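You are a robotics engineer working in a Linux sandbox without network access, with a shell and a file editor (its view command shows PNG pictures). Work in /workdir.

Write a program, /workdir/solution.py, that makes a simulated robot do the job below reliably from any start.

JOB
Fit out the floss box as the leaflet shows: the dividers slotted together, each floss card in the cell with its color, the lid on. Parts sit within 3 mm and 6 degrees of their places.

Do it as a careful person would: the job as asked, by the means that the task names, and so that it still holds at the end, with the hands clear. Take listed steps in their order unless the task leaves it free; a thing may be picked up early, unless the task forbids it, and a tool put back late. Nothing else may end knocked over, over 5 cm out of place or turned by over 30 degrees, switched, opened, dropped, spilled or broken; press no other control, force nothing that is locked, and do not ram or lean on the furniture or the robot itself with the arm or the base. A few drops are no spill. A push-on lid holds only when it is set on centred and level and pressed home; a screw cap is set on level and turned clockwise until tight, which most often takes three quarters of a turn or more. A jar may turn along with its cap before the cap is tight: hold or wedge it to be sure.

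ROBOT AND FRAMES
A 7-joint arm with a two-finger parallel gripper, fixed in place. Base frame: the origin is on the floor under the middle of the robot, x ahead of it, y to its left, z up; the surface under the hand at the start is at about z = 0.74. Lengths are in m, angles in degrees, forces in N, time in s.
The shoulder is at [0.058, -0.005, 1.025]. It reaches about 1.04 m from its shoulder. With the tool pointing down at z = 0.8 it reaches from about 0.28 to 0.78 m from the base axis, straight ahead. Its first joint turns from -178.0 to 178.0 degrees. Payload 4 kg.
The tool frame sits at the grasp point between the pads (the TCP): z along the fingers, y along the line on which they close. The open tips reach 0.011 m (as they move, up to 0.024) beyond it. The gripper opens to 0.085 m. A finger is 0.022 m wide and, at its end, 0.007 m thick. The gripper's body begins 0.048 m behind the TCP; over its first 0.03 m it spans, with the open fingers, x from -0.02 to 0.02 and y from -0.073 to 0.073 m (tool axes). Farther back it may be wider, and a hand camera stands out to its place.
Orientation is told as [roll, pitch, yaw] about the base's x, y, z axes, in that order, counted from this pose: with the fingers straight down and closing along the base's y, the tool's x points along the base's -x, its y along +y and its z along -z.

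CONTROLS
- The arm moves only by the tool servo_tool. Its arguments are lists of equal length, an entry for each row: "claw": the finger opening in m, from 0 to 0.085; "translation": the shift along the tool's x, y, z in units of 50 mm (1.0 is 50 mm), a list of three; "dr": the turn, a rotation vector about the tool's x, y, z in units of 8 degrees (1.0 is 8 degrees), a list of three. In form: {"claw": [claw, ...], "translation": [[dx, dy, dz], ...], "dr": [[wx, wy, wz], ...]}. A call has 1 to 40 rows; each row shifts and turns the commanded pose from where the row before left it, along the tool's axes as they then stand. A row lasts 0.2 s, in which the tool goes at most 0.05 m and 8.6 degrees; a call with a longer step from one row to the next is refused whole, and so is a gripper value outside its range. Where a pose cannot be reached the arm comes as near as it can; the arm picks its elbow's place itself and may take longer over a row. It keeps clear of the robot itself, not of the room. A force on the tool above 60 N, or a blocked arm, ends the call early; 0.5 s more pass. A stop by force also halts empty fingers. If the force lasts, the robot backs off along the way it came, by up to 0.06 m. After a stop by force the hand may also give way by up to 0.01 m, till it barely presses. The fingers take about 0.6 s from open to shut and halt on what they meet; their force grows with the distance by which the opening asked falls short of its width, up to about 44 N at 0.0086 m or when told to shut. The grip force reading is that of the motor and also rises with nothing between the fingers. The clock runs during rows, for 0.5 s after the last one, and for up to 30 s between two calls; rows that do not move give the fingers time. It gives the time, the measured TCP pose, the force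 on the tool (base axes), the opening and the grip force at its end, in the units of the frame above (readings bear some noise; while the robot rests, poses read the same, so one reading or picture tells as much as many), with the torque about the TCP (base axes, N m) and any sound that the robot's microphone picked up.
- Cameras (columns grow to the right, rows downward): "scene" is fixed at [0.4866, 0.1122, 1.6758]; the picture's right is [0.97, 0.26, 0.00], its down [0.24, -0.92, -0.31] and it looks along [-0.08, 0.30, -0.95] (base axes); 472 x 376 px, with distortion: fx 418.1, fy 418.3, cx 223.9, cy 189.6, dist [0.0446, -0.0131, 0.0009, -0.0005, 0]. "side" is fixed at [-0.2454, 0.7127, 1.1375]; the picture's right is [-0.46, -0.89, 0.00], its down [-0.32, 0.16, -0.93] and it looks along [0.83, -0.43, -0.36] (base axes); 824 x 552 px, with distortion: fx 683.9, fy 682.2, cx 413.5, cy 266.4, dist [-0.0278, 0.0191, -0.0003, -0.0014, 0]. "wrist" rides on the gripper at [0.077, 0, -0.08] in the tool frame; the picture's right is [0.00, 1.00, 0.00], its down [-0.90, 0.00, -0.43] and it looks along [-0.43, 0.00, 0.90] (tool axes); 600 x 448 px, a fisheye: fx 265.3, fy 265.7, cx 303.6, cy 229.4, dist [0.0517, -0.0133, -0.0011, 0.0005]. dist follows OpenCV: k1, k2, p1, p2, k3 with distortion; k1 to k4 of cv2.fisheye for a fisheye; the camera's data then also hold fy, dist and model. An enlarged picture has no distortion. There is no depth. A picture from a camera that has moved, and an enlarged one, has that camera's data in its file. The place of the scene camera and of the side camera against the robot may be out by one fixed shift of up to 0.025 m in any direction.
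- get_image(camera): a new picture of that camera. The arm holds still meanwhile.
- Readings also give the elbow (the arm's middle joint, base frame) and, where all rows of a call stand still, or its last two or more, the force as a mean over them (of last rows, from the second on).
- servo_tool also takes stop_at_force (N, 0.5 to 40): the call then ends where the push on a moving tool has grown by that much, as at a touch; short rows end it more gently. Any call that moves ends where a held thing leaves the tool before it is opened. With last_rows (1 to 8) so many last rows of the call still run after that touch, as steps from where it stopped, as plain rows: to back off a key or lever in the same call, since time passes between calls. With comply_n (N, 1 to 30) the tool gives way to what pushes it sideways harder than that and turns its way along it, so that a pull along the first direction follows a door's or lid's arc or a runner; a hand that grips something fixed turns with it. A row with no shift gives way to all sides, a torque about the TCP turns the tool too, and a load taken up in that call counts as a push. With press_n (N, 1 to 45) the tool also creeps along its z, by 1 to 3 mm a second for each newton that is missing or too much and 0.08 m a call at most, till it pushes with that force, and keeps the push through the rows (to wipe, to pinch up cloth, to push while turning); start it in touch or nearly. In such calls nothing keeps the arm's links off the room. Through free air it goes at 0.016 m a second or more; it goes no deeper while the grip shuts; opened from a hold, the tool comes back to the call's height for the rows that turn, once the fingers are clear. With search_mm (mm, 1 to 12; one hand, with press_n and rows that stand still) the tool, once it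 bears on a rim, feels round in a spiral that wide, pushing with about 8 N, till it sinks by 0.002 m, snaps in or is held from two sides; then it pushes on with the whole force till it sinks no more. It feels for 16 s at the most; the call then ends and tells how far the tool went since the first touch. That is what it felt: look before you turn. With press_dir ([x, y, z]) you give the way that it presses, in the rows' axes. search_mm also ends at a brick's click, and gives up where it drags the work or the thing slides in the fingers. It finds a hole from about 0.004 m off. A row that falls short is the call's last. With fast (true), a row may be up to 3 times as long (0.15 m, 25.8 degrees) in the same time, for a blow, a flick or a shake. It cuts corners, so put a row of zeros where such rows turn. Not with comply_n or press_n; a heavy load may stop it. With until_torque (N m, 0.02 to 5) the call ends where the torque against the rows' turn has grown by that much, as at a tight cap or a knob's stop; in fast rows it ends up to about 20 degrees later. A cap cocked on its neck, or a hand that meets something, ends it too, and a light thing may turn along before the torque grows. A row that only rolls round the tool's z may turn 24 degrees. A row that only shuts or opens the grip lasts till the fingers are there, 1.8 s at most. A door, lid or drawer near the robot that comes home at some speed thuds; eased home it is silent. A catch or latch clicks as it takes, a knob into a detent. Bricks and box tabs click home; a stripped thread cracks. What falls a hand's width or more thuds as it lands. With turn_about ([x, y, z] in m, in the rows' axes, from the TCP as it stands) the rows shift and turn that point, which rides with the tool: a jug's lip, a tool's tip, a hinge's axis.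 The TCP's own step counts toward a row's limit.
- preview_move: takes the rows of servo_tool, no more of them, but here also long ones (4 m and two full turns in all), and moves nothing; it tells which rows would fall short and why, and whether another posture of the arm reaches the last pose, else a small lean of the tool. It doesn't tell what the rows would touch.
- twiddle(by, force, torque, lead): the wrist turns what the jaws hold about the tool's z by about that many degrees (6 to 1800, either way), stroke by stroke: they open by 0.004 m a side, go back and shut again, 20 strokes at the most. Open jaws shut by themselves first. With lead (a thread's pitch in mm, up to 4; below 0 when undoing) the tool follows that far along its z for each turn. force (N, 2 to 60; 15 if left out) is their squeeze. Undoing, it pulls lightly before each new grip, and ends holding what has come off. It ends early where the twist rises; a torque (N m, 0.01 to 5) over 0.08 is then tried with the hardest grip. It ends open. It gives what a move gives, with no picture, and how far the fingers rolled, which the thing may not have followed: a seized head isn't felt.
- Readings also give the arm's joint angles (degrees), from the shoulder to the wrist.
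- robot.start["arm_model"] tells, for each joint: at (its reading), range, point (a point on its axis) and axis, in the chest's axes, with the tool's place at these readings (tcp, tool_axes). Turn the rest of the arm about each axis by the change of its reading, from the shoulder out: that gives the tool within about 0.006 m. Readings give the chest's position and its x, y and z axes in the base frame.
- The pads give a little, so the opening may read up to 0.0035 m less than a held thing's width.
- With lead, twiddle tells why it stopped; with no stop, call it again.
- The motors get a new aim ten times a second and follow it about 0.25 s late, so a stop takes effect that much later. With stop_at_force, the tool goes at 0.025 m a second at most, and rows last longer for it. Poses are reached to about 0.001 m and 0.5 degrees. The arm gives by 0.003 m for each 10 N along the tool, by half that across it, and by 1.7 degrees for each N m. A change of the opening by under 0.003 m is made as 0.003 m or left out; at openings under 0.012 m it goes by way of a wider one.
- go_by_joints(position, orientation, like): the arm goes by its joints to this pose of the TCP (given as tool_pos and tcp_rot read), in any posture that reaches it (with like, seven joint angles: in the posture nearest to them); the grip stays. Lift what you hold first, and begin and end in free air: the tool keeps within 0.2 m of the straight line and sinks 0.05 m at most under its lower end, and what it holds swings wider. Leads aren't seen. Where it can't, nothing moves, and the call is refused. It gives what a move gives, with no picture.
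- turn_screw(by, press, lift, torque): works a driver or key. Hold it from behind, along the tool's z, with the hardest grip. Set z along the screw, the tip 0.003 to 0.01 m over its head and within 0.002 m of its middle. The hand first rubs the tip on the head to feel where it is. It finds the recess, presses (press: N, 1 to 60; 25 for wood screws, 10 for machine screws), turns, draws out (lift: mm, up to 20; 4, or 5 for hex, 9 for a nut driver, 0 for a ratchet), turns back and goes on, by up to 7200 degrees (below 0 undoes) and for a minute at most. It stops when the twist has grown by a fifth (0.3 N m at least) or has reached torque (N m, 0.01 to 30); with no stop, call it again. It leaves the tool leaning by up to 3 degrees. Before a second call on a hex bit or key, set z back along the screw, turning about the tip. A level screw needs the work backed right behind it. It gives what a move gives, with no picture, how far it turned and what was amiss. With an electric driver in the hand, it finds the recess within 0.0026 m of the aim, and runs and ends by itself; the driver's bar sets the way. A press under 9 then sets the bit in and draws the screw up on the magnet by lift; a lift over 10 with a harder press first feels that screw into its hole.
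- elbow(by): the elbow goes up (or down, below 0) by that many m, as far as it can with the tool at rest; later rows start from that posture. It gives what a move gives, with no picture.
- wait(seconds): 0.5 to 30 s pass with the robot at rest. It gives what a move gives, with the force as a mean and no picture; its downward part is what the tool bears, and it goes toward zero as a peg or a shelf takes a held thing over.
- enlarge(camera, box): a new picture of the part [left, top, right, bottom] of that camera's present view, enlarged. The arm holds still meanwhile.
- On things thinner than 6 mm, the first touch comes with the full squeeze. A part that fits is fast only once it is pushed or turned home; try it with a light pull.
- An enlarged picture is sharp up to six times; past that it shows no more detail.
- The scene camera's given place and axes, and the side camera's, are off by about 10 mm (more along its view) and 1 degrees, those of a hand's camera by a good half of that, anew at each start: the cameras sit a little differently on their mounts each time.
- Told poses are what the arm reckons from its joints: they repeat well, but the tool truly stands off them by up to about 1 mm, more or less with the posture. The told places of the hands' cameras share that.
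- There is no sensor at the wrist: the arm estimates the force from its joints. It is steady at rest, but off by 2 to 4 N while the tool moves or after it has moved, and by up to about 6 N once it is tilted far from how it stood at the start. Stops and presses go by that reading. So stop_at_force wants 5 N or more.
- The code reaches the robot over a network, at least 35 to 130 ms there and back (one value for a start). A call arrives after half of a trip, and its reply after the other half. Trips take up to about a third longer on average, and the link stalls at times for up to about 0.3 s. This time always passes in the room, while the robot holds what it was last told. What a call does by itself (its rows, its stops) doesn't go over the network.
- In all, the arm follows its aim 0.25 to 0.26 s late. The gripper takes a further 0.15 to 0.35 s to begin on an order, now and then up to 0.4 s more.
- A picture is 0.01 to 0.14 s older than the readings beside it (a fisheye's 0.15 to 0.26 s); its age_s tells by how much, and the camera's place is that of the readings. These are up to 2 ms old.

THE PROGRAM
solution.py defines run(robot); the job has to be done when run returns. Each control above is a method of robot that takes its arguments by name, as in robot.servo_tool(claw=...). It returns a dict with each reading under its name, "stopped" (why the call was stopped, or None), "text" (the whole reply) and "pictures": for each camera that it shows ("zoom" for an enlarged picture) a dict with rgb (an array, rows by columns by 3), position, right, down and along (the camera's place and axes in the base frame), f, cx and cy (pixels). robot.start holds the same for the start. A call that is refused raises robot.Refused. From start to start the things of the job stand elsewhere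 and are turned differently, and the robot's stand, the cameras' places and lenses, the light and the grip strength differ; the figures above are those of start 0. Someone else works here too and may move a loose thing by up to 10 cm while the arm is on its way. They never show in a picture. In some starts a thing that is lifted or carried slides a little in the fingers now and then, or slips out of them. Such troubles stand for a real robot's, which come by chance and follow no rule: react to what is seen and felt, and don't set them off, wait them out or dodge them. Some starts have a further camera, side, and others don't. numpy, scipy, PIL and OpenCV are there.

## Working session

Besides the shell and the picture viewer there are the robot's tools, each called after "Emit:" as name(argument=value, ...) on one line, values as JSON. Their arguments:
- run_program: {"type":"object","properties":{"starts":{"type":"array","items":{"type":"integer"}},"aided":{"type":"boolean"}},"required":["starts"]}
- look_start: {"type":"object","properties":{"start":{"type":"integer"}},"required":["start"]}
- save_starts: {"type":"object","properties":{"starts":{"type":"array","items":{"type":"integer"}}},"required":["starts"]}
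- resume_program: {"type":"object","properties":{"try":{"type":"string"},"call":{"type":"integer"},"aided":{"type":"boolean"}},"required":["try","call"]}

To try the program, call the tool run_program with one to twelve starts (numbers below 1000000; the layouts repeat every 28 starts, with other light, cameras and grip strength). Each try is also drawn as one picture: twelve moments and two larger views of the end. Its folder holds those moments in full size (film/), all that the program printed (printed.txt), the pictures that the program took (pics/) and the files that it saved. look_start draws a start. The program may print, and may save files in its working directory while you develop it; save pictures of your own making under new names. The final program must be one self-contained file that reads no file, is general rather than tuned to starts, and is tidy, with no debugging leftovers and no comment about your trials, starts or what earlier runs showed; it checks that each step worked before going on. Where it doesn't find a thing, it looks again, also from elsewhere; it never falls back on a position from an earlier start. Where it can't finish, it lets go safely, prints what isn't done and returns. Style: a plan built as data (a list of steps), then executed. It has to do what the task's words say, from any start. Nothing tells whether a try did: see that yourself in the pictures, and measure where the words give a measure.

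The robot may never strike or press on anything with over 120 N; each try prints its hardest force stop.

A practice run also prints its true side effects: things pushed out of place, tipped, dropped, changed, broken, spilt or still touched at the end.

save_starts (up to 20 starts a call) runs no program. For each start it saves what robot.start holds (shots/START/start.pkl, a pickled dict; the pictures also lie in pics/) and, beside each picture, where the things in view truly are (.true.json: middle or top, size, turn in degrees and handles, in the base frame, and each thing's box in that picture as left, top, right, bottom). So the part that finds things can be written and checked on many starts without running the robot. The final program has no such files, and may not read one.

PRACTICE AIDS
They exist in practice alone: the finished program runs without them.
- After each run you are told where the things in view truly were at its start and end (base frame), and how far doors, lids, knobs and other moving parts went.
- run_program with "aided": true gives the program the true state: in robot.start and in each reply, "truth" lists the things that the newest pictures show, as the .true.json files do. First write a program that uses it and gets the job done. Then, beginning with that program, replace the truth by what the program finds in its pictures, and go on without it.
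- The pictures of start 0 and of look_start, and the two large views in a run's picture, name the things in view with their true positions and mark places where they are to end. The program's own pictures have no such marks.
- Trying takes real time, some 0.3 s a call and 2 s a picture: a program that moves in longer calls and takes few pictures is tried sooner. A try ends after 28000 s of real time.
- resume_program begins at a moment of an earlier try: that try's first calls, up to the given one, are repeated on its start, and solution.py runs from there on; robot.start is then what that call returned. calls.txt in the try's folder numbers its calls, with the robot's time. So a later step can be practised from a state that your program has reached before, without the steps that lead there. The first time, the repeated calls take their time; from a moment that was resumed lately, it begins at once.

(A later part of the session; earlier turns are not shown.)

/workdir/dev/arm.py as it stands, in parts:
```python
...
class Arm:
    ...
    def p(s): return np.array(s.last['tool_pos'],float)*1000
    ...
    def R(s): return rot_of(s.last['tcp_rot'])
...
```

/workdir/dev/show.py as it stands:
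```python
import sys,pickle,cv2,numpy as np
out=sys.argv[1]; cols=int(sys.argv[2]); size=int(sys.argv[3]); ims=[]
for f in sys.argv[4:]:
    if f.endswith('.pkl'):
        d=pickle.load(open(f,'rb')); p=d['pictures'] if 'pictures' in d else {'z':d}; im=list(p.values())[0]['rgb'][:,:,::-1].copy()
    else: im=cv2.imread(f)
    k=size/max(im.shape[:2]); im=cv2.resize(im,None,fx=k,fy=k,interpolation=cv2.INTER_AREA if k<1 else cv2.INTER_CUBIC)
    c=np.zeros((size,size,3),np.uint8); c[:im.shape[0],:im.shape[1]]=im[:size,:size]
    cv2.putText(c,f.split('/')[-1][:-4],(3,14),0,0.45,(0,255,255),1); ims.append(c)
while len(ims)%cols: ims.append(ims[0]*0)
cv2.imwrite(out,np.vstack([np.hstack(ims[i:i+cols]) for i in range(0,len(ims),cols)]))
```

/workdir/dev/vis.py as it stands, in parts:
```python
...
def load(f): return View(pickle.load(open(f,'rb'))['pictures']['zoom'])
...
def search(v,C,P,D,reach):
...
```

View /workdir/dev/a.png

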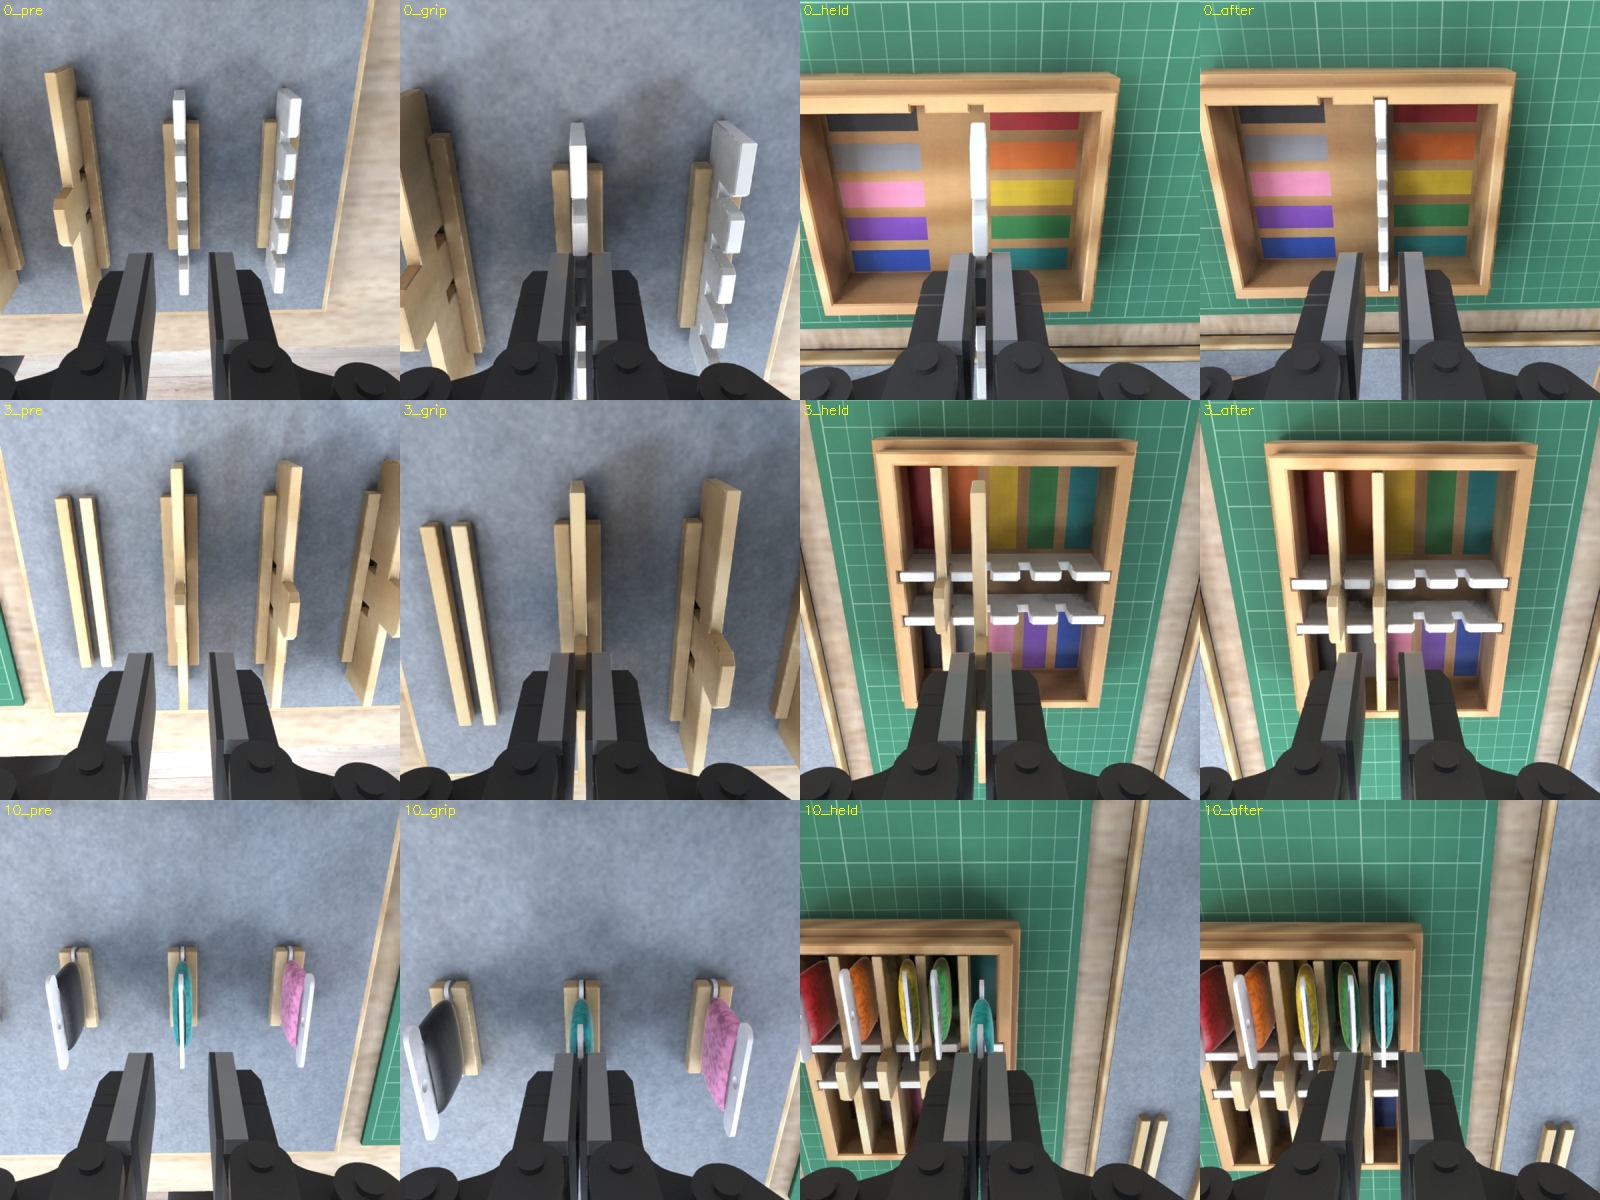

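```bash
cd /workdir; ls runs/006_start0 runs/008_start0 | tr '\n' ' '; python3 - <<'E'
import json
t=json.load(open('shots/0/pics/000_scene.true.json'))
t=t if isinstance(t,list) else t.get('things',t)
seen=set()
for x in t:
    if x['name'] not in seen: print(x); seen.add(x['name'])
E
for s in 0 1 9 10; do echo start $s; grep -h EVENT runs/010_start$s/log.txt | cut -c1-150 | head -12; grep -c '=====' runs/010_start$s/log.txt; done; cat solution.py | sed -n 28,61p
```

```text
runs/006_start0: box_a.pkl box_a.png box_b.pkl box_b.png box_top.pkl box_top.png calls.txt card_a.pkl card_a.png card_b.pkl card_b.png card_top.pkl card_top.png comb_a.pkl comb_a.png comb_top.pkl comb_top.png div_a.pkl div_a.png div_b.pkl div_b.png div_top.pkl div_top.png film film.png lid_a.pkl lid_a.png lid_top.pkl lid_top.png pics printed.txt solution.py  runs/008_start0: box0.pkl box0.png box0_0.pkl box0_0.png box0_1.pkl box0_1.png box0_2.pkl box0_2.png box0_3.pkl box0_3.png box1.pkl box1.png box1_0.pkl box1_0.png box1_1.pkl box1_1.png box1_2.pkl box1_2.png box1_3.pkl box1_3.png box2.pkl box2.png box2_0.pkl box2_0.png box2_1.pkl box2_1.png box2_2.pkl box2_2.png box2_3.pkl box2_3.png box3.pkl box3.png box3_0.pkl box3_0.png box3_1.pkl box3_1.png box3_2.pkl box3_2.png box3_3.pkl box3_3.png calls.txt card.pkl card.png card_grip.pkl card_grip.png card_pre.pkl card_pre.png card_w.pkl card_w.png comb.pkl comb.png comb_grip.pkl comb_grip.png comb_pre.pkl comb_pre.png comb_w.pkl comb_w.png div.pkl div.png div_grip.pkl div_grip.png div_pre.pkl div_pre.png div_w.pkl div_w.png film film.png log.txt pics printed.txt solution.py {'name': 'floss box', 'centre': [0.47, 0.414, 0.758], 'size': [0.1, 0.122, 0.03], 'yaw': -45.0, 'tilt': 0, 'foot_top_z': [0.743, 0.772], 'box': [213, 170, 284, 235]}
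{'name': 'comb strip', 'centre': [0.619, 0.145, 0.762], 'size': [0.085, 0.004, 0.024], 'yaw': 45.0, 'tilt': 0, 'foot_top_z': [0.75, 0.774], 'box': [274, 331, 312, 357]}
{'name': 'tab divider', 'centre': [0.499, 0.265, 0.769], 'size': [0.004, 0.105, 0.038], 'yaw': -45.0, 'tilt': 0, 'foot_top_z': [0.75, 0.788], 'box': [224, 255, 268, 285]}
{'name': 'floss card', 'centre': [0.337, 0.604, 0.77], 'size': [0.008, 0.038, 0.041], 'yaw': -45.0, 'tilt': 0, 'foot_top_z': [0.75, 0.791], 'box': [203, 106, 218, 121]}
start 0
EVENT lost 0 5 comb leg 0 1.3 94.9 (array([-0.9,  0.1, 20.8]), 1) (array([ 0.5, -9.5, 70.4]), 114)
EVENT lost 1 0 div leg 2 5.0 108.0 (array([-0.5, -0.2, 15.1]), 0) (array([-1.3, 43.2, 61. ]), 0)
EVENT slid 1 1 div leg 3 6.5 121.8 (array([-1.8,  0.3, 15.2]), 0) (array([-1.4,  0.1, 17.2]), 1)
EVENT slid 2 3 div leg 2 6.4 174.5 (array([ 0.1,  0.5, 15.5]), 0) (array([-0.4,  0.2, 17.9]), 0)
12
start 1
EVENT lost 0 3 div leg 2 5.8 67.3 (array([ 0.4, -0.2, 14.9]), 0) (array([-50.7,  16.9,  59.8]), 0)
EVENT slid 1 4 comb leg 1 4.4 174.2 (array([-0.2, -0.3, 20.2]), 1) (array([-0.8, -0.4, 21.7]), 1)
EVENT lost 2 4 comb leg 0 1.3 265.4 (array([ 0.5, -0.3, 19.8]), 1) (array([ 0.3, -1.3, 66. ]), 0)
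16
start 9
EVENT slid 0 5 comb leg 1 4.5 101.2 (array([ 0.6,  0.1, 19.8]), 0) (array([ 0.3, -0.2, 25.6]), 2)
EVENT slid 1 2 div leg 0 1.6 135.7 (array([-1. , -0.5, 15. ]), 0) (array([-1. , -0.4, 34.9]), 1)
EVENT lost 1 2 div leg 1 3.5 137.6 (array([-1. , -0.4, 34.9]), 1) (array([-48.7,  77.6,  59.8]), 9)
EVENT slid 1 3 div leg 0 1.4 147.2 (array([  1.7, -21.5,  14.9]), 9) (array([  1.7, -21.4,  60.2]), 9)
EVENT slid 1 3 div leg 1 4.0 149.8 (array([  1.7, -21.4,  60.2]), 9) (array([-62.2, 126.6,  59.5]), 9)
EVENT slid 1 3 div leg 2 6.5 152.3 (array([-62.2, 126.6,  59.5]), 9) (array([  2.1, -21.9,  59.7]), 9)
EVENT slid 1 3 div leg 3 7.7 153.5 (array([  2.1, -21.9,  59.7]), 9) (array([  2.4, -21.5,  30.1]), 9)
EVENT slid 1 5 comb leg 0 1.4 164.9 (array([ -0.6, -18.7,  17.1]), 0) (array([ -0.8, -16.9,  58.6]), 0)
EVENT slid 1 5 comb leg 1 4.5 168.0 (array([ -0.8, -16.9,  58.6]), 0) (array([-69.1, 300.9,  60.1]), 0)
EVENT slid 1 5 comb leg 2 7.5 171.0 (array([-69.1, 300.9,  60.1]), 0) (array([ -0.7, -18.2,  63.7]), 0)
EVENT slid 1 5 comb leg 3 8.7 172.2 (array([ -0.7, -18.2,  63.7]), 0) (array([ -1. , -18.5,  34.3]), 0)
EVENT slid 2 1 div leg 0 1.4 183.7 (array([  5.3, -21.3,  14.8]), 9) (array([  5.2, -21.3,  60.1]), 9)
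13
start 10
EVENT slid 0 1 div leg 1 3.5 27.8 (array([-0.1,  0.7, 15.2]), 0) (array([-0.1,  0.7, 19.4]), 1)
EVENT slid 0 5 comb leg 1 4.3 96.7 (array([ 0.8,  0.2, 18.8]), 0) (array([ 0.5,  0.7, 20.9]), 0)
EVENT lost 2 0 div leg 0 1.2 166.1 (array([-0.6, -0.2, 15.3]), 0) (array([ 0.1,  0. , 60.4]), 0)
11
    def zoom(s,name,box):
        r=s.r.enlarge(camera='wrist',box=box); r['pose']=(s.p,s.R); r['width']=s.last['gripper_width']
        pickle.dump(r,open(name+'.pkl','wb')); return r['truth']
def near(truth,name,p): return min((t for t in truth if t['name']==name),key=lambda t:np.linalg.norm(np.array(t['centre'])*1000-p))
def wrap(y,lo=-200): return (y-lo)%180+lo
def run(robot):
    a=Arm(robot); truth=robot.start['truth']
    by=lambda n:[t for t in truth if t['name']==n]
    B=np.array(by('floss box')[0]['centre'])*1000
    plan=[('div',t,38,28) for t in by('tab divider')]+[('comb',t,24,16) for t in by('comb strip')]
    gone=set()
    for rep in range(3):
      for k,(kind,t,H,depth) in enumerate(plan):
        if k in gone: continue
        a.say('=====',k,kind)
        c=np.array(t['centre'])*1000; yaw=wrap(t['yaw']+(0 if kind=='comb' else 90)); z=750+H-depth+24
        a.move([c[0],c[1],845],[0,0,yaw],claw=14,hold=2)
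        if k==0 and rep==0: a.zoom('pre',[100,50,500,400])
        a.move([c[0],c[1],z+5],hold=1,step=15); a.move([c[0],c[1],z],hold=1); r=a.move(claw=0)
        rel=lambda tr:(lambda t:(np.round(a.R.T@(np.array(t['centre'])*1000-a.p),1),t['tilt']))(near(tr,t['name'],a.p-[0,0,30]))
        r0=rel(r['truth']); t0=r['time']; rs=r0
        for j,(p,st) in enumerate([([c[0],c[1],z+45],15),([B[0],B[1],z+45],35),([c[0],c[1],z+45],35),([c[0],c[1],z+15],15)]):
            r=a.move(p,step=st,hold=1); r1=rel(r['truth'])
            if r['stopped']: a.say('EVENT lost',rep,k,kind,'leg',j,round(r['time']-t0,1),r['time'],r0,r1); gone.add(k); break
            if np.linalg.norm(r1[0]-r0[0])>1.6 or abs(r1[1]-r0[1])>1: a.say('EVENT slid',rep,k,kind,'leg',j,round(r['time']-t0,1),r['time'],r0,r1); r0=r1
        else:
            off=r0[0]-rs[0]
            if np.linalg.norm(off)<1.6: off*=0
            q=np.array([c[0],c[1],z])-a.R@off
            a.move(q+[0,0,9],hold=1)
            r=a.move(q+[0,0,0.5],step=4,stop_at_force=7)
            if r['stopped']: gone.add(k); a.say('blocked')
            a.say('DONE')
        a.move(claw=14); a.move([a.cp[0],a.cp[1],845],step=15)
```

```bash
cd /workdir; R=runs/006_start0; python3 dev/show.py dev/a.png 3 520 $R/lid_a.png $R/lid_top.png $R/card_a.png $R/card_b.png runs/008_start0/card.png runs/008_start0/card_w.png
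```

```text
(no output)
```

View /workdir/dev/a.png

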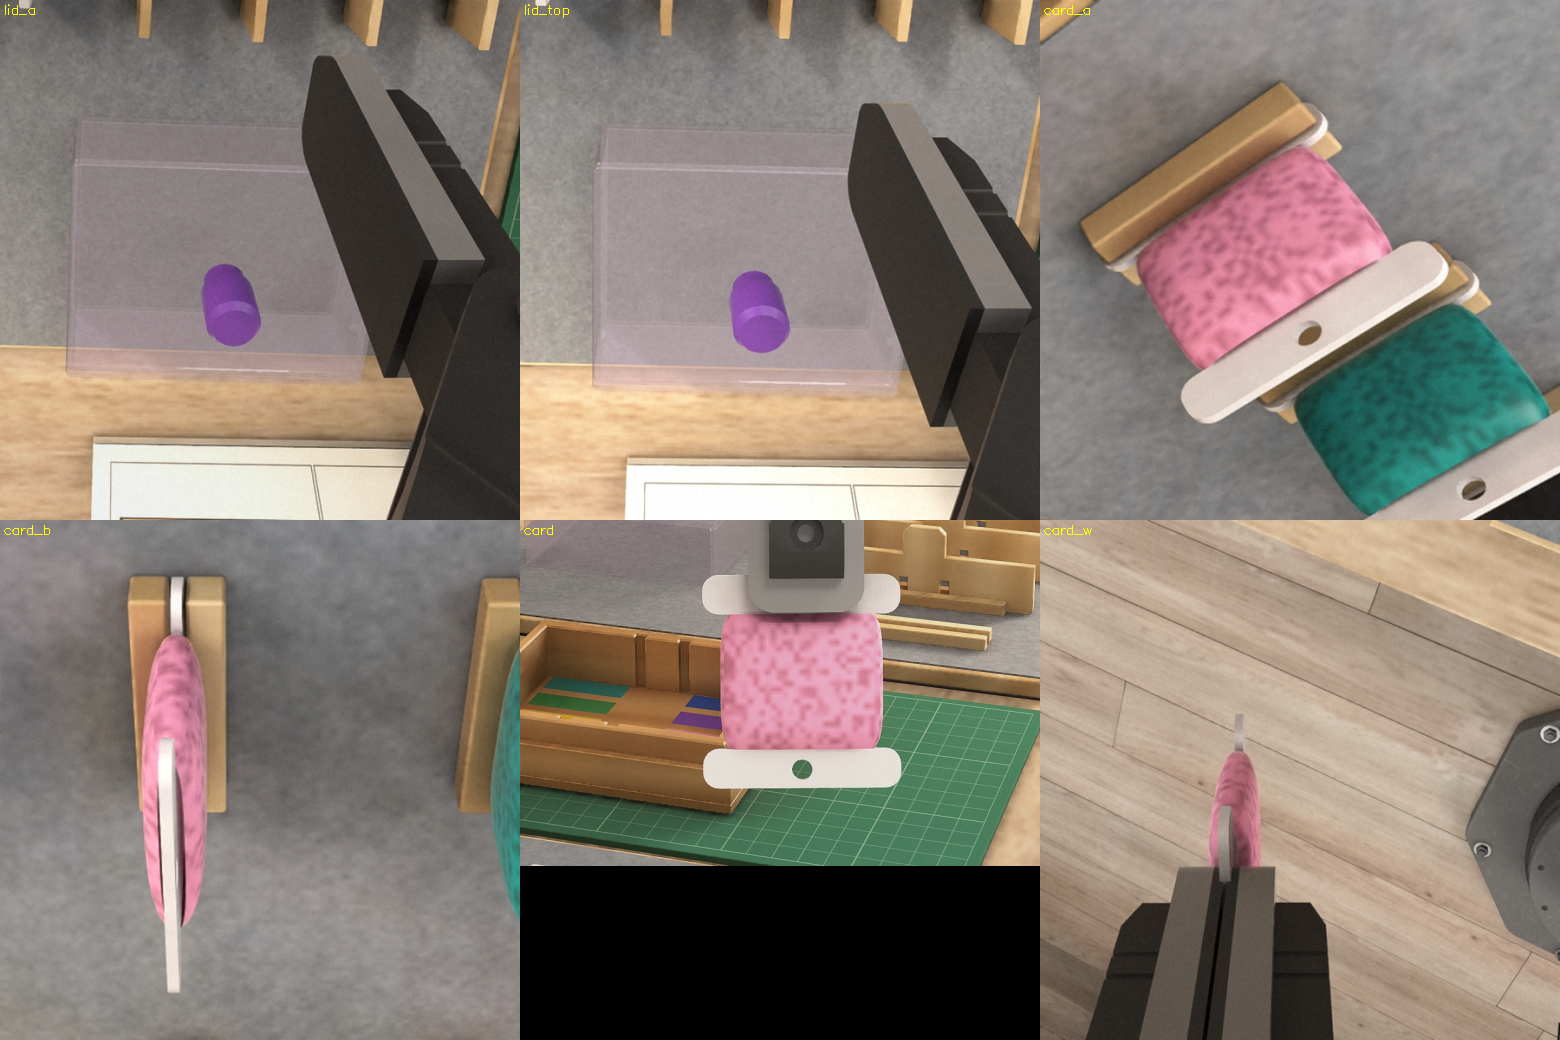

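```bash
cd /workdir; python3 - <<'E'
import pickle,numpy as np
for s in list(range(0,40,3)):
    d=pickle.load(open(f'shots/{s}/start.pkl','rb'))
    print(s,d['tool_pos'],d['tcp_rot'],d['joint angles'],d['chest position'],list(d['pictures']))
print(d.keys()); print(d['arm_model']); print({k:v for k,v in d['pictures']['wrist'].items() if k!='rgb'})
print({k:v for k,v in d['pictures']['scene'].items() if k!='rgb'})
z=pickle.load(open('runs/009_start5/0_pre.pkl','rb')); print({k:v for k,v in z['pictures']['zoom'].items() if k!='rgb'}, z['text'][:300], list(z))
E
```

```text
0 [0.5397, 0.0598, 1.005] [0.0, 0.0, -0.1] [-23.6, 35.5, -54.2, 79.5, 28.7, 79.3, 149.2] [0.0002, -0.0001, 1.0247] ['scene', 'wrist', 'side']
3 [0.0507, 0.4812, 0.9942] [0.0, 0.0, 0.0] [90.7, 25.9, -0.3, 82.6, 0.1, 71.5, 89.0] [0.0, 0.0, 1.0248] ['scene', 'wrist', 'side']
6 [0.2154, 0.3919, 1.0383] [0.0, 0.0, 0.0] [68.1, 16.3, -0.1, 88.6, 0.0, 75.1, 111.8] [-0.0001, -0.0001, 1.0248] ['scene', 'wrist', 'side']
9 [0.0741, 0.4469, 1.0678] [0.0, 0.0, 0.0] [89.8, 18.8, 2.5, 79.5, -0.8, 81.7, 92.7] [-0.0, -0.0, 1.0246] ['scene', 'wrist', 'side']
12 [0.3889, 0.2503, 1.007] [0.0, 0.0, 0.0] [23.1, 17.7, -18.7, 93.8, 6.0, 69.4, 137.0] [-0.0001, -0.0, 1.0246] ['scene', 'wrist', 'side']
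15 [0.1396, 0.4081, 0.9942] [0.0, 0.1, -0.2] [77.6, 17.5, -1.4, 95.4, 0.4, 67.1, 100.7] [-0.0001, -0.0001, 1.0247] ['scene', 'wrist', 'side']
18 [0.0512, 0.3735, 1.0742] [0.1, 0.1, -0.1] [90.8, 8.7, -0.4, 91.7, 0.0, 79.5, 88.8] [0.0, 0.0001, 1.0248] ['scene', 'wrist', 'side']
21 [0.1383, 0.441, 1.0454] [0.1, 0.0, 0.0] [79.7, 19.5, -0.1, 82.8, 0.1, 77.7, 100.2] [-0.0003, 0.0002, 1.0247] ['scene', 'wrist', 'side']
24 [-0.0183, 0.3759, 1.0831] [0.1, 0.0, 0.2] [91.5, 10.5, -12.4, 88.3, 2.3, 81.4, 76.1] [0.0001, -0.0001, 1.0248] ['scene', 'wrist', 'side']
27 [0.2872, 0.345, 1.0181] [0.0, 0.0, -0.1] [56.9, 15.9, 0.6, 93.0, -0.2, 71.1, 123.7] [-0.0, 0.0002, 1.0249] ['scene', 'wrist', 'side']
30 [0.2926, 0.3545, 0.9962] [0.0, 0.0, 0.0] [56.1, 18.4, -0.6, 93.7, 0.2, 67.9, 123.2] [0.0001, 0.0, 1.0248] ['scene', 'wrist', 'side']
33 [0.1327, 0.4399, 1.0524] [0.0, 0.0, -0.1] [77.4, 19.2, -4.3, 82.0, 1.5, 78.9, 98.1] [-0.0002, -0.0003, 1.0249] ['scene', 'wrist', 'side']
36 [0.1837, 0.4218, 1.0536] [-0.1, 0.0, 0.1] [73.6, 18.2, 0.1, 83.0, 0.0, 78.8, 106.6] [-0.0, -0.0001, 1.0249] ['scene', 'wrist', 'side']
39 [0.4595, 0.023, 1.0273] [0.0, 0.0, 0.0] [-40.6, 25.8, -64.5, 92.6, 23.8, 76.8, 152.8] [-0.0, 0.0, 1.0246] ['scene', 'wrist', 'side']
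dict_keys(['stopped', 'text', 'time', 'tool_pos', 'tcp_rot', 'wrist_force', 'moment', 'gripper_width', 'gripper_force', 'joint angles', 'elbow', 'chest position', 'chest axes', 'pictures', 'arm_model'])
{'at': [-40.64, 25.82, -64.49, 92.59, 23.8, 76.78, 152.84], 'range': [[-175.0, 175.0], [-126.0, 126.0], [-175.0, 175.0], [2.0, 145.0], [-175.0, 175.0], [-117.0, 117.0], [-175.0, 175.0]], 'point': [[0.06, 0.0, -0.1284], [0.0565, -0.0041, 0.0], [0.1219, -0.0686, 0.1894], [0.1893, -0.1228, 0.3813], [0.3677, -0.0247, 0.3362], [0.4593, 0.0226, 0.312], [0.4593, 0.0228, 0.1446]], 'axis': [[0.0, 0.0, 1.0], [0.6513, 0.7588, 0.0], [-0.3305, 0.2837, -0.9001], [-0.3359, 0.8559, 0.3931], [-0.8661, -0.4447, 0.2281], [-0.4567, 0.8896, 0.0002], [-0.0005, -0.0004, 1.0]], 'slides': [False, False, False, False, False, False, False], 'tcp': [0.4594, 0.0229, 0.0025], 'tool_axes': [[-1.0, -0.0003, -0.0005], [-0.0003, 1.0, 0.0004], [0.0005, 0.0004, -1.0]]}
{'position': array([0.3832, 0.0219, 1.1087]), 'right': array([-3.e-04,  1.e+00,  8.e-04]), 'down': array([ 9.023e-01, -1.000e-04,  4.312e-01]), 'along': array([ 4.312e-01,  9.000e-04, -9.023e-01]), 'f': 265.3, 'cx': 303.6, 'cy': 229.4, 'fy': 265.7, 'dist': array([ 0.0517, -0.0133, -0.0011,  0.0005]), 'model': 'fisheye', 'age_s': 0.227}
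{'position': array([0.2235, 0.3154, 1.6669]), 'right': array([-0.0868, -0.9962,  0.    ]), 'down': array([-0.9521,  0.083 , -0.2944]), 'along': array([ 0.2933, -0.0256, -0.9557]), 'f': 387.3, 'cx': 223.9, 'cy': 189.6, 'fy': 387.4, 'dist': array([ 0.0446, -0.0131,  0.0009, -0.0005,  0.    ]), 'model': 'radial', 'age_s': 0.064}
{'position': array([0.7413, 0.1229, 0.9252]), 'right': array([ 0.6951, -0.7189, -0.0023]), 'down': array([-0.6487, -0.6286,  0.4291]), 'along': array([-0.3099, -0.2968, -0.9033]), 'f': 613.7, 'cx': 295.6, 'cy': 312.7, 'age_s': 0.192} 2.31 times; it has an f, cx and cy of its own ['stopped', 'text', '2.31 times; it has an f, cx and cy of its own', 'truth', 'pictures', 'pose', 'width']
```

View /workdir/dev/scenes0.png

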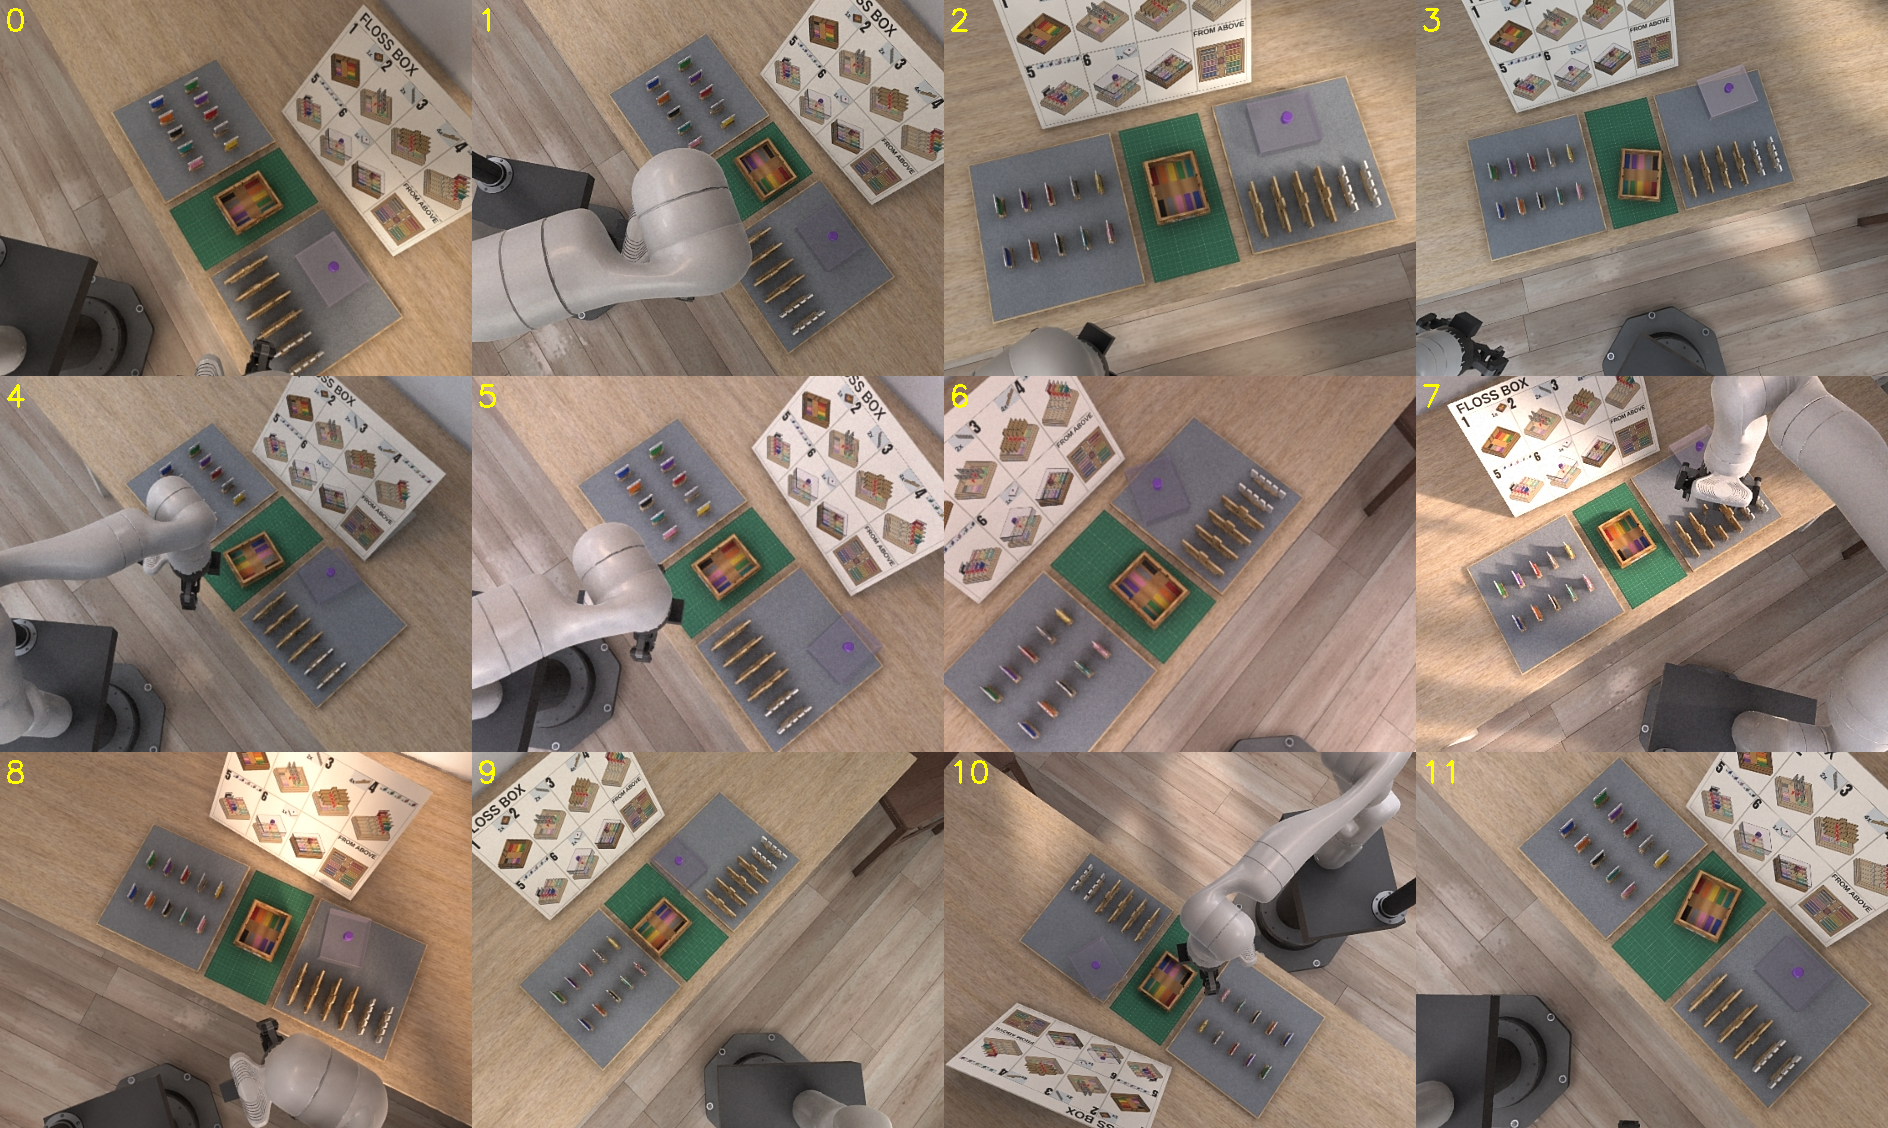

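```bash
cd /workdir; python3 - <<'E'
import pickle,numpy as np,glob,re
for s in (0,1,5,7):
    print('start',s)
    print([ (re.search(r'\[(.*?)\]',l).group(1).split(),l.split()[-5]) for l in open(f'runs/009_start{s}/log.txt') if l.startswith('RESULT card')])
    for k in (10,14):
        try: d=pickle.load(open(f'runs/009_start{s}/{k}_after.pkl','rb'))
        except Exception as e: continue
        b=[t for t in d['truth'] if t['name']=='floss box'][0]; y=np.radians(b['yaw']); R=np.array([[np.cos(y),np.sin(y)],[-np.sin(y),np.cos(y)]])
        print(k,[(np.round(R@(np.array(t['centre'])-b['centre'])[:2]*1000,1).tolist(),t['tilt']) for t in d['truth'] if t['name']=='floss card' and np.linalg.norm(np.array(t['centre'])-b['centre'])<.07])
for n in('lid_top','lid_a','card_a'):
    z=pickle.load(open(f'runs/006_start0/{n}.pkl','rb')); p=z['pictures']['zoom']; R=z['pose'][1]; print(p['f'],p['cx'],p['cy'],np.round(R.T@p['along'],3),np.round(R.T@p['right'],3))
E
```

```text
start 0
[(['0.1', '0.'], '0'), (['0.', '0.'], '0'), (['0.', '0.'], '0'), (['-0.', '-1.4'], '0'), (['-0.1', '0.'], '0'), (['-0.6', '0.7'], '0'), (['-2.8', '-0.'], '8'), (['0.7', '-0.7'], '0')]
10 [([-36.1, 31.8], 7), ([-19.8, 32.5], 9), ([-2.8, 32.5], 11), ([14.1, 31.1], 9), ([33.9, 32.5], 0)]
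14 [([-36.1, 31.8], 7), ([-19.8, 32.5], 9), ([-2.8, 32.5], 11), ([14.1, 31.1], 9), ([33.9, 32.5], 0), ([-34.6, -31.8], 0), ([-2.8, -32.5], 8), ([17.7, -33.2], 0)]
start 1
[(['0.1', '0.'], '0'), (['0.7', '-0.7'], '0'), (['0.7', '0.7'], '0'), (['-0.7', '-0.7'], '0'), (['-1.5', '-1.4'], '0'), (['0.1', '-0.'], '0'), (['-0.7', '-0.7'], '0'), (['0.7', '0.7'], '0'), (['-0.7', '-0.7'], '0')]
10 [([-36.8, 32.5], 8), ([-19.8, 31.1], 11), ([-2.8, 33.9], 10), ([13.4, 31.8], 6), ([32.5, 31.1], 0)]
14 [([-36.8, 32.5], 8), ([-19.8, 31.1], 11), ([-2.8, 33.9], 10), ([13.4, 31.8], 7), ([32.5, 31.1], 0), ([-36.8, -32.5], 7), ([-19.8, -32.5], 7), ([-3.5, -31.8], 10), ([16.3, -33.2], 0)]
start 5
[(['0.8', '-0.7'], '0'), (['0.7', '0.7'], '0'), (['-0.', '0.'], '0'), (['-0.', '0.'], '0'), (['0.6', '0.7'], '0'), (['0.1', '-0.'], '0'), (['0.7', '-0.7'], '0'), (['0.7', '-0.7'], '0'), (['-2.2', '0.7'], '6')]
10 [([-36.1, 31.8], 6), ([-16.3, 33.2], 0), ([3.5, 31.8], 9), ([19.8, 32.5], 10), ([34.6, 33.2], 0)]
14 [([-36.1, 31.8], 7), ([-17.0, 32.5], 0), ([3.5, 31.8], 8), ([19.8, 32.5], 10), ([34.6, 33.2], 0), ([-33.9, -32.5], 0), ([-19.1, -33.2], 8), ([-2.1, -33.2], 7), ([14.8, -31.8], 6)]
start 7
[(['0.8', '0.7'], '0'), (['-0.7', '0.7'], '0'), (['-2.8', '0.'], '8'), (['-0.', '-1.4'], '0'), (['-2.9', '0.'], '7'), (['0.1', '-0.'], '0'), (['0.', '1.4'], '0'), (['-2.8', '-0.'], '8'), (['-0.', '1.4'], '0')]
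10 [([-36.8, 32.5], 8), ([-20.5, 31.8], 7), ([-3.5, 31.8], 8), ([13.4, 31.8], 9), ([31.1, 32.5], 7)]
14 [([-36.8, 32.5], 8), ([-20.5, 31.8], 7), ([-3.5, 31.8], 9), ([13.4, 31.8], 9), ([31.1, 32.5], 7), ([-36.8, -32.5], 7), ([-20.5, -31.8], 10), ([-2.8, -32.5], 8), ([17.0, -31.1], 0)]
715.5 158.8 -39.9 [-0.43  -0.     0.903] [-0.001  1.    -0.   ]
711.6 130.0 -93.9 [-0.43  -0.     0.903] [-0.001  1.    -0.001]
1892.9 -756.0 176.1 [-0.429  0.     0.903] [ 0.  1. -0.]
```

```bash
cd /workdir; python3 - <<'E'
import pickle,numpy as np,glob,re
for s in (0,1,5,7):
    print('start',s)
    for k in range(6,15):
      for ph in ('hover','after'):
        try: d=pickle.load(open(f'runs/009_start{s}/{k}_{ph}.pkl','rb'))
        except Exception as e: continue
        b=[t for t in d['truth'] if t['name']=='floss box'][0]; y=np.radians(b['yaw']); R=np.array([[np.cos(y),np.sin(y)],[-np.sin(y),np.cos(y)]])
        row=[(R@(np.array(t['centre'])-b['centre'])[:2]*1000,t['tilt']) for t in d['truth'] if t['name']=='floss card' and np.linalg.norm(np.array(t['centre'])-b['centre'])<.07 and t['centre'][2]<.775]
        row.sort(key=lambda r:(-np.sign(r[0][1]),r[0][0]))
        if ph=='after': print(k,b['centre'][:2],b['yaw'],[int(t*np.sign(p[0]-17*round(p[0]/17))) for p,t in row],'before',prev)
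        prev=[int(t*np.sign(p[0]-17*round(p[0]/17))) for p,t in row]
E
```

```text
start 0
6 [0.471, 0.413] -45.0 [0] before []
7 [0.471, 0.413] -45.0 [-7, 0] before [0]
8 [0.471, 0.413] -45.0 [-7, -9, 0] before [-7, 0]
9 [0.471, 0.413] -45.0 [-7, -9, -11, 0] before [-7, -9, 0]
10 [0.471, 0.413] -45.0 [-7, -9, -11, -9, 0] before [-7, -9, -11, 0]
11 [0.471, 0.413] -45.0 [-7, -9, -11, -9, 0, 0] before [-7, -9, -11, -9, 0]
13 [0.471, 0.413] -45.0 [-7, -9, -11, -9, 0, 0, -8] before [-7, -9, -11, -9, 0, 0]
14 [0.471, 0.413] -45.0 [-7, -9, -11, -9, 0, 0, -8, 0] before [-7, -9, -11, -9, 0, 0, -8]
start 1
6 [0.582, 0.302] -135.0 [0] before []
7 [0.582, 0.302] -135.0 [-8, 0] before [0]
8 [0.582, 0.302] -135.0 [-8, -11, 0] before [-8, 0]
9 [0.582, 0.302] -135.0 [-8, -11, -10, 0] before [-8, -11, 0]
10 [0.582, 0.302] -135.0 [-8, -11, -10, -6, 0] before [-8, -11, -10, 0]
11 [0.582, 0.302] -135.0 [-8, -11, -10, -6, 0, 0] before [-8, -11, -10, -6, 0]
12 [0.582, 0.302] -135.0 [-8, -11, -10, -6, 0, -7, 0] before [-8, -11, -10, -6, 0, 0]
13 [0.582, 0.302] -135.0 [-8, -11, -10, -6, 0, -7, -7, 0] before [-8, -11, -10, -6, 0, -7, 0]
14 [0.582, 0.302] -135.0 [-8, -11, -10, -7, 0, -7, -7, -10, 0] before [-8, -11, -10, -6, 0, -7, -7, 0]
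start 5
6 [0.54, 0.343] -45.0 [0] before []
7 [0.54, 0.343] -45.0 [-6, 0] before [0]
8 [0.54, 0.343] -45.0 [-6, 0, 0] before [-6, 0]
9 [0.54, 0.343] -45.0 [-6, 0, 9, 0] before [-6, 0, 0]
10 [0.54, 0.343] -45.0 [-6, 0, 9, 10, 0] before [-6, 0, 9, 0]
11 [0.54, 0.343] -45.0 [-6, 0, 9, 10, 0, 0] before [-6, 0, 9, 10, 0]
12 [0.54, 0.343] -45.0 [-6, 0, 9, 10, 0, 0, 0] before [-6, 0, 9, 10, 0, 0]
13 [0.54, 0.343] -45.0 [-7, 0, 8, 10, 0, 0, -8, 0] before [-6, 0, 9, 10, 0, 0, 0]
14 [0.54, 0.343] -45.0 [-7, 0, 8, 10, 0, 0, -8, -7, -6] before [-7, 0, 8, 10, 0, 0, -8, 0]
start 7
6 [0.434, 0.378] -45.0 [0] before []
7 [0.434, 0.378] -45.0 [-8, 0] before [0]
8 [0.434, 0.378] -45.0 [-8, -7, -8] before [-8, 0]
9 [0.435, 0.378] -45.0 [-8, -7, -8, 0] before [-8, -7, -8]
10 [0.435, 0.378] -45.0 [-8, -7, -8, -9, -7] before [-8, -7, -8, 0]
11 [0.435, 0.378] -45.0 [-8, -7, -8, -9, -7, 0] before [-8, -7, -8, -9, -7]
12 [0.435, 0.378] -45.0 [-8, -7, -8, -9, -7, -7, 0] before [-8, -7, -8, -9, -7, 0]
13 [0.435, 0.378] -45.0 [-8, -7, -9, -9, -7, -7, -10, -8] before [-8, -7, -8, -9, -7, -7, 0]
14 [0.435, 0.378] -45.0 [-8, -7, -9, -9, -7, -7, -10, -8, 0] before [-8, -7, -9, -9, -7, -7, -10, -8]
```

```bash
cd /workdir; sed -n 62,100p runs/009_start5/log.txt | cut -c1-170; sed -n 1,12p runs/009_start5/calls.txt | cut -c1-200
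```

```text
move [627.  131.  810.5] [-2.000e-01 -1.000e-01 -1.361e+02] err [ 0.1 -0.1 -0.5] [-0.2 -0.2 -0.1] [0.7, 0.8, -0.8] 0.0159 0.1 84.9  
move [627.  131.  805.5] [  -0.2   -0.2 -136.1] err [-0.2  0.   0.2] [ 0.   0.  -0.1] [0.7, 0.3, -0.4] 0.0159 0.0 85.9  
move [626.9 131.  805.6] [  -0.2   -0.2 -136.2] err [-0.2  0.   0. ] [ 0.  0. -0.] [0.7, 0.1, -0.5] 0.0041 24.0 87.1  
move [627.  131.  850.5] [  -0.2   -0.2 -136.2] err [-0.4  0.   0. ] [-0.1 -0.1 -0. ] [0.0, 0.1, -0.7] 0.0041 23.8 88.5  
move [546.  337.  850.5] [   0.    0. -135.] err [-0.3  0.1 -0.1] [-0.1  0.3 -0.1] [-0.8, 1.1, -0.9] 0.0041 24.2 90.8  
rel (array([ 0.3,  0.3, 36.6]), -46.0, 1) (array([ 1.4,  0.3, 36.4]), -45.0, 1)
move [546. 337. 832.] [   0.    0. -135.] err [0.1 0.  0. ] [ 0.4 -0.1  0. ] [-0.4, 0.8, -1.9] 0.0041 24.2 92.3  
move [546.  337.  804.3] [   0.2   -0.  -135. ] err [ 0.3 -0.2 -0.1] [ 0.1 -0.2 -0.1] [-0.5, 1.1, 0.7] 0.0041 24.2 94.7  
move [546.2 336.9 804.2] [ 2.00e-01 -1.00e-01 -1.35e+02] err [ 0.  -0.1 -0.1] [ 0.1 -0.1 -0. ] [-0.5, 0.8, -0.4] 0.01 0.0 96.0  
move [546.2 336.9 816.2] [ 2.00e-01 -1.00e-01 -1.35e+02] err [-0.4 -0.2 -0. ] [ 0.2 -0.1 -0. ] [0.2, 0.3, -0.9] 0.01 0.1 97.2  
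move [546.2 336.9 845. ] [ 2.00e-01 -1.00e-01 -1.35e+02] err [-0.1 -0.1  0.1] [ 0.1 -0.1 -0. ] [1.3, 1.3, -1.0] 0.01 0.1 98.5  
RESULT div [0.7 0.7] [0.748, 0.787] 0.0 1 [0.54, 0.343, 0.758] -45.0
===== 5 div
move [656. 101. 845.] [   0.    0. -136.] err [ 0.6  0.1 -1.2] [-0.1  0.1  0. ] [-0.5, 0.8, -0.2] 0.0159 0.0 101.3  
move [656.  101.  810.5] [  -0.    0. -136.] err [ 0.4  0.3 -0.8] [-0.1  0.1  0. ] [-0.5, 1.6, -0.5] 0.0159 0.1 102.8  
move [656.  101.  805.5] [-1.00e-01  1.00e-01 -1.36e+02] err [0.4 0.3 0. ] [-0.  0.  0.] [-0.1, 1.8, -0.9] 0.0159 0.1 103.8  
move [656.2 101.2 805.5] [-1.00e-01  1.00e-01 -1.36e+02] err [0.3 0.2 0.2] [-0.  0.  0.] [-0.1, 1.8, -0.8] 0.0041 24.6 105.0  
move [656.  101.  850.5] [-1.00e-01  1.00e-01 -1.36e+02] err [-0.1  0.  -0.1] [-0.  0.  0.] [0.4, -0.1, -1.6] 0.0041 24.1 106.5  
move [558.  325.  850.5] [   0.    0. -135.] err [-0.  -0.3  0.5] [-0.2  0.2  0.3] [-1.1, 0.4, -1.6] 0.0041 23.9 108.9  
rel (array([ 0. ,  0.7, 36.7]), -46.0, 1) (array([ 0.1, -0.1, 37. ]), -45.0, 1)
move [558. 325. 832.] [   0.    0. -135.] err [-0.3 -0.6  0.3] [ 0.2 -0.2 -0.2] [0.3, 0.6, -1.7] 0.0041 24.2 110.4  
move [558.  325.  804.3] [ 1.000e-01 -1.000e-01 -1.351e+02] err [ 0.5  0.  -0.3] [ 0.1 -0.1 -0.2] [-0.7, 0.0, -2.0] 0.0041 24.2 112.7  
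move [558.3 325.  804.2] [ 1.000e-01 -1.000e-01 -1.352e+02] err [ 0.2  0.  -0.2] [ 0.1 -0.1 -0.1] [-0.7, 0.1, -1.9] 0.01 0.0 114.0  
move [558.3 325.  816.2] [ 1.000e-01 -1.000e-01 -1.352e+02] err [ 0.1 -0.4 -0.2] [ 0.1 -0.1  0. ] [-0.4, 0.9, -1.2] 0.01 0.0 115.2  
move [558.3 325.  845. ] [ 1.000e-01 -1.000e-01 -1.352e+02] err [0.  0.6 0.2] [0.1 0.  0. ] [-0.1, 0.0, -0.6] 0.01 0.1 116.6  
RESULT div [0.7 0.7] [0.748, 0.786] 0.0 0 [0.54, 0.343, 0.758] -45.0
===== 6 card
move [408. 533. 845.] [   0.    0. -135.] err [-0.3 -0.4  0.2] [0.  0.1 0.2] [-0.6, 0.0, -0.7] 0.0159 0.1 119.4  
move [408.  533.  813.2] [   0.     0.  -134.9] err [ 0.  -0.1 -0.3] [0.  0.1 0.1] [0.6, 0.6, -1.7] 0.0159 0.1 120.9  
move [408.  533.  808.2] [ 0.000e+00  1.000e-01 -1.349e+02] err [0.  0.  0.3] [0.  0.  0.1] [0.1, 0.9, -0.7] 0.0159 0.0 121.9  
move [408.  533.  808.4] [ 0.000e+00  1.000e-01 -1.348e+02] err [0.  0.  0.2] [0. 0. 0.] [0.1, 1.0, -0.5] 0.0015 21.5 123.1  
move [408.  533.  853.2] [ 0.000e+00  1.000e-01 -1.348e+02] err [ 0.2 -0.3 -0.2] [0. 0. 0.] [0.6, 1.4, -1.3] 0.0015 21.2 124.4  
move [538.9 390.  853.2] [   0.    0. -135.] err [-0.1 -0.6 -0.3] [-0.1  0.2 -0.2] [-0.7, 0.3, -0.3] 0.0015 21.7 126.6  
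rel (array([-0.1,  0. , 37.6]), -45.0, 1) (array([-1. , -0.2, 37.9]), -45.0, 1)
move [538.9 390.  834.7] [   0.    0. -135.] err [-0.7 -0.7 -0.3] [-0.2  0.2 -0.2] [-1.5, 0.2, 0.1] 0.0015 21.5 128.1  
move [538.9 390.  807. ] [-1.000e-01  1.000e-01 -1.351e+02] err [ 0.2 -0.3  0.7] [ 0.   0.1 -0.1] [-0.8, 0.3, -1.1] 0.0015 21.2 130.4  
move [539.  389.9 807.3] [-1.000e-01  1.000e-01 -1.351e+02] err [ 0.1 -0.2  0.5] [-0.1  0.1 -0.1] [-0.7, 0.3, -1.0] 0.01 0.0 131.7  
move [539.  389.9 819.4] [-1.000e-01  1.000e-01 -1.351e+02] err [-0.2  0.1 -0. ] [ 0.   0.1 -0.1] [-0.4, 0.1, -0.7] 0.01 0.2 132.9  
move [539.  389.9 845. ] [-1.000e-01  1.000e-01 -1.351e+02] err [-0.   0.2  0.5] [-0.1  0.1 -0.1] [-0.7, 0.4, 1.2] 0.01 0.0 134.3  
1 4.4 s servo_tool
2 4.6 s enlarge
3 7.4 s servo_tool
4 7.5 s enlarge
5 9.2 s servo_tool
6 10.2 s servo_tool
7 11.4 s servo_tool
8 11.5 s enlarge
9 12.7 s servo_tool
10 16.1 s servo_tool
11 16.2 s enlarge
12 17.6 s servo_tool
```

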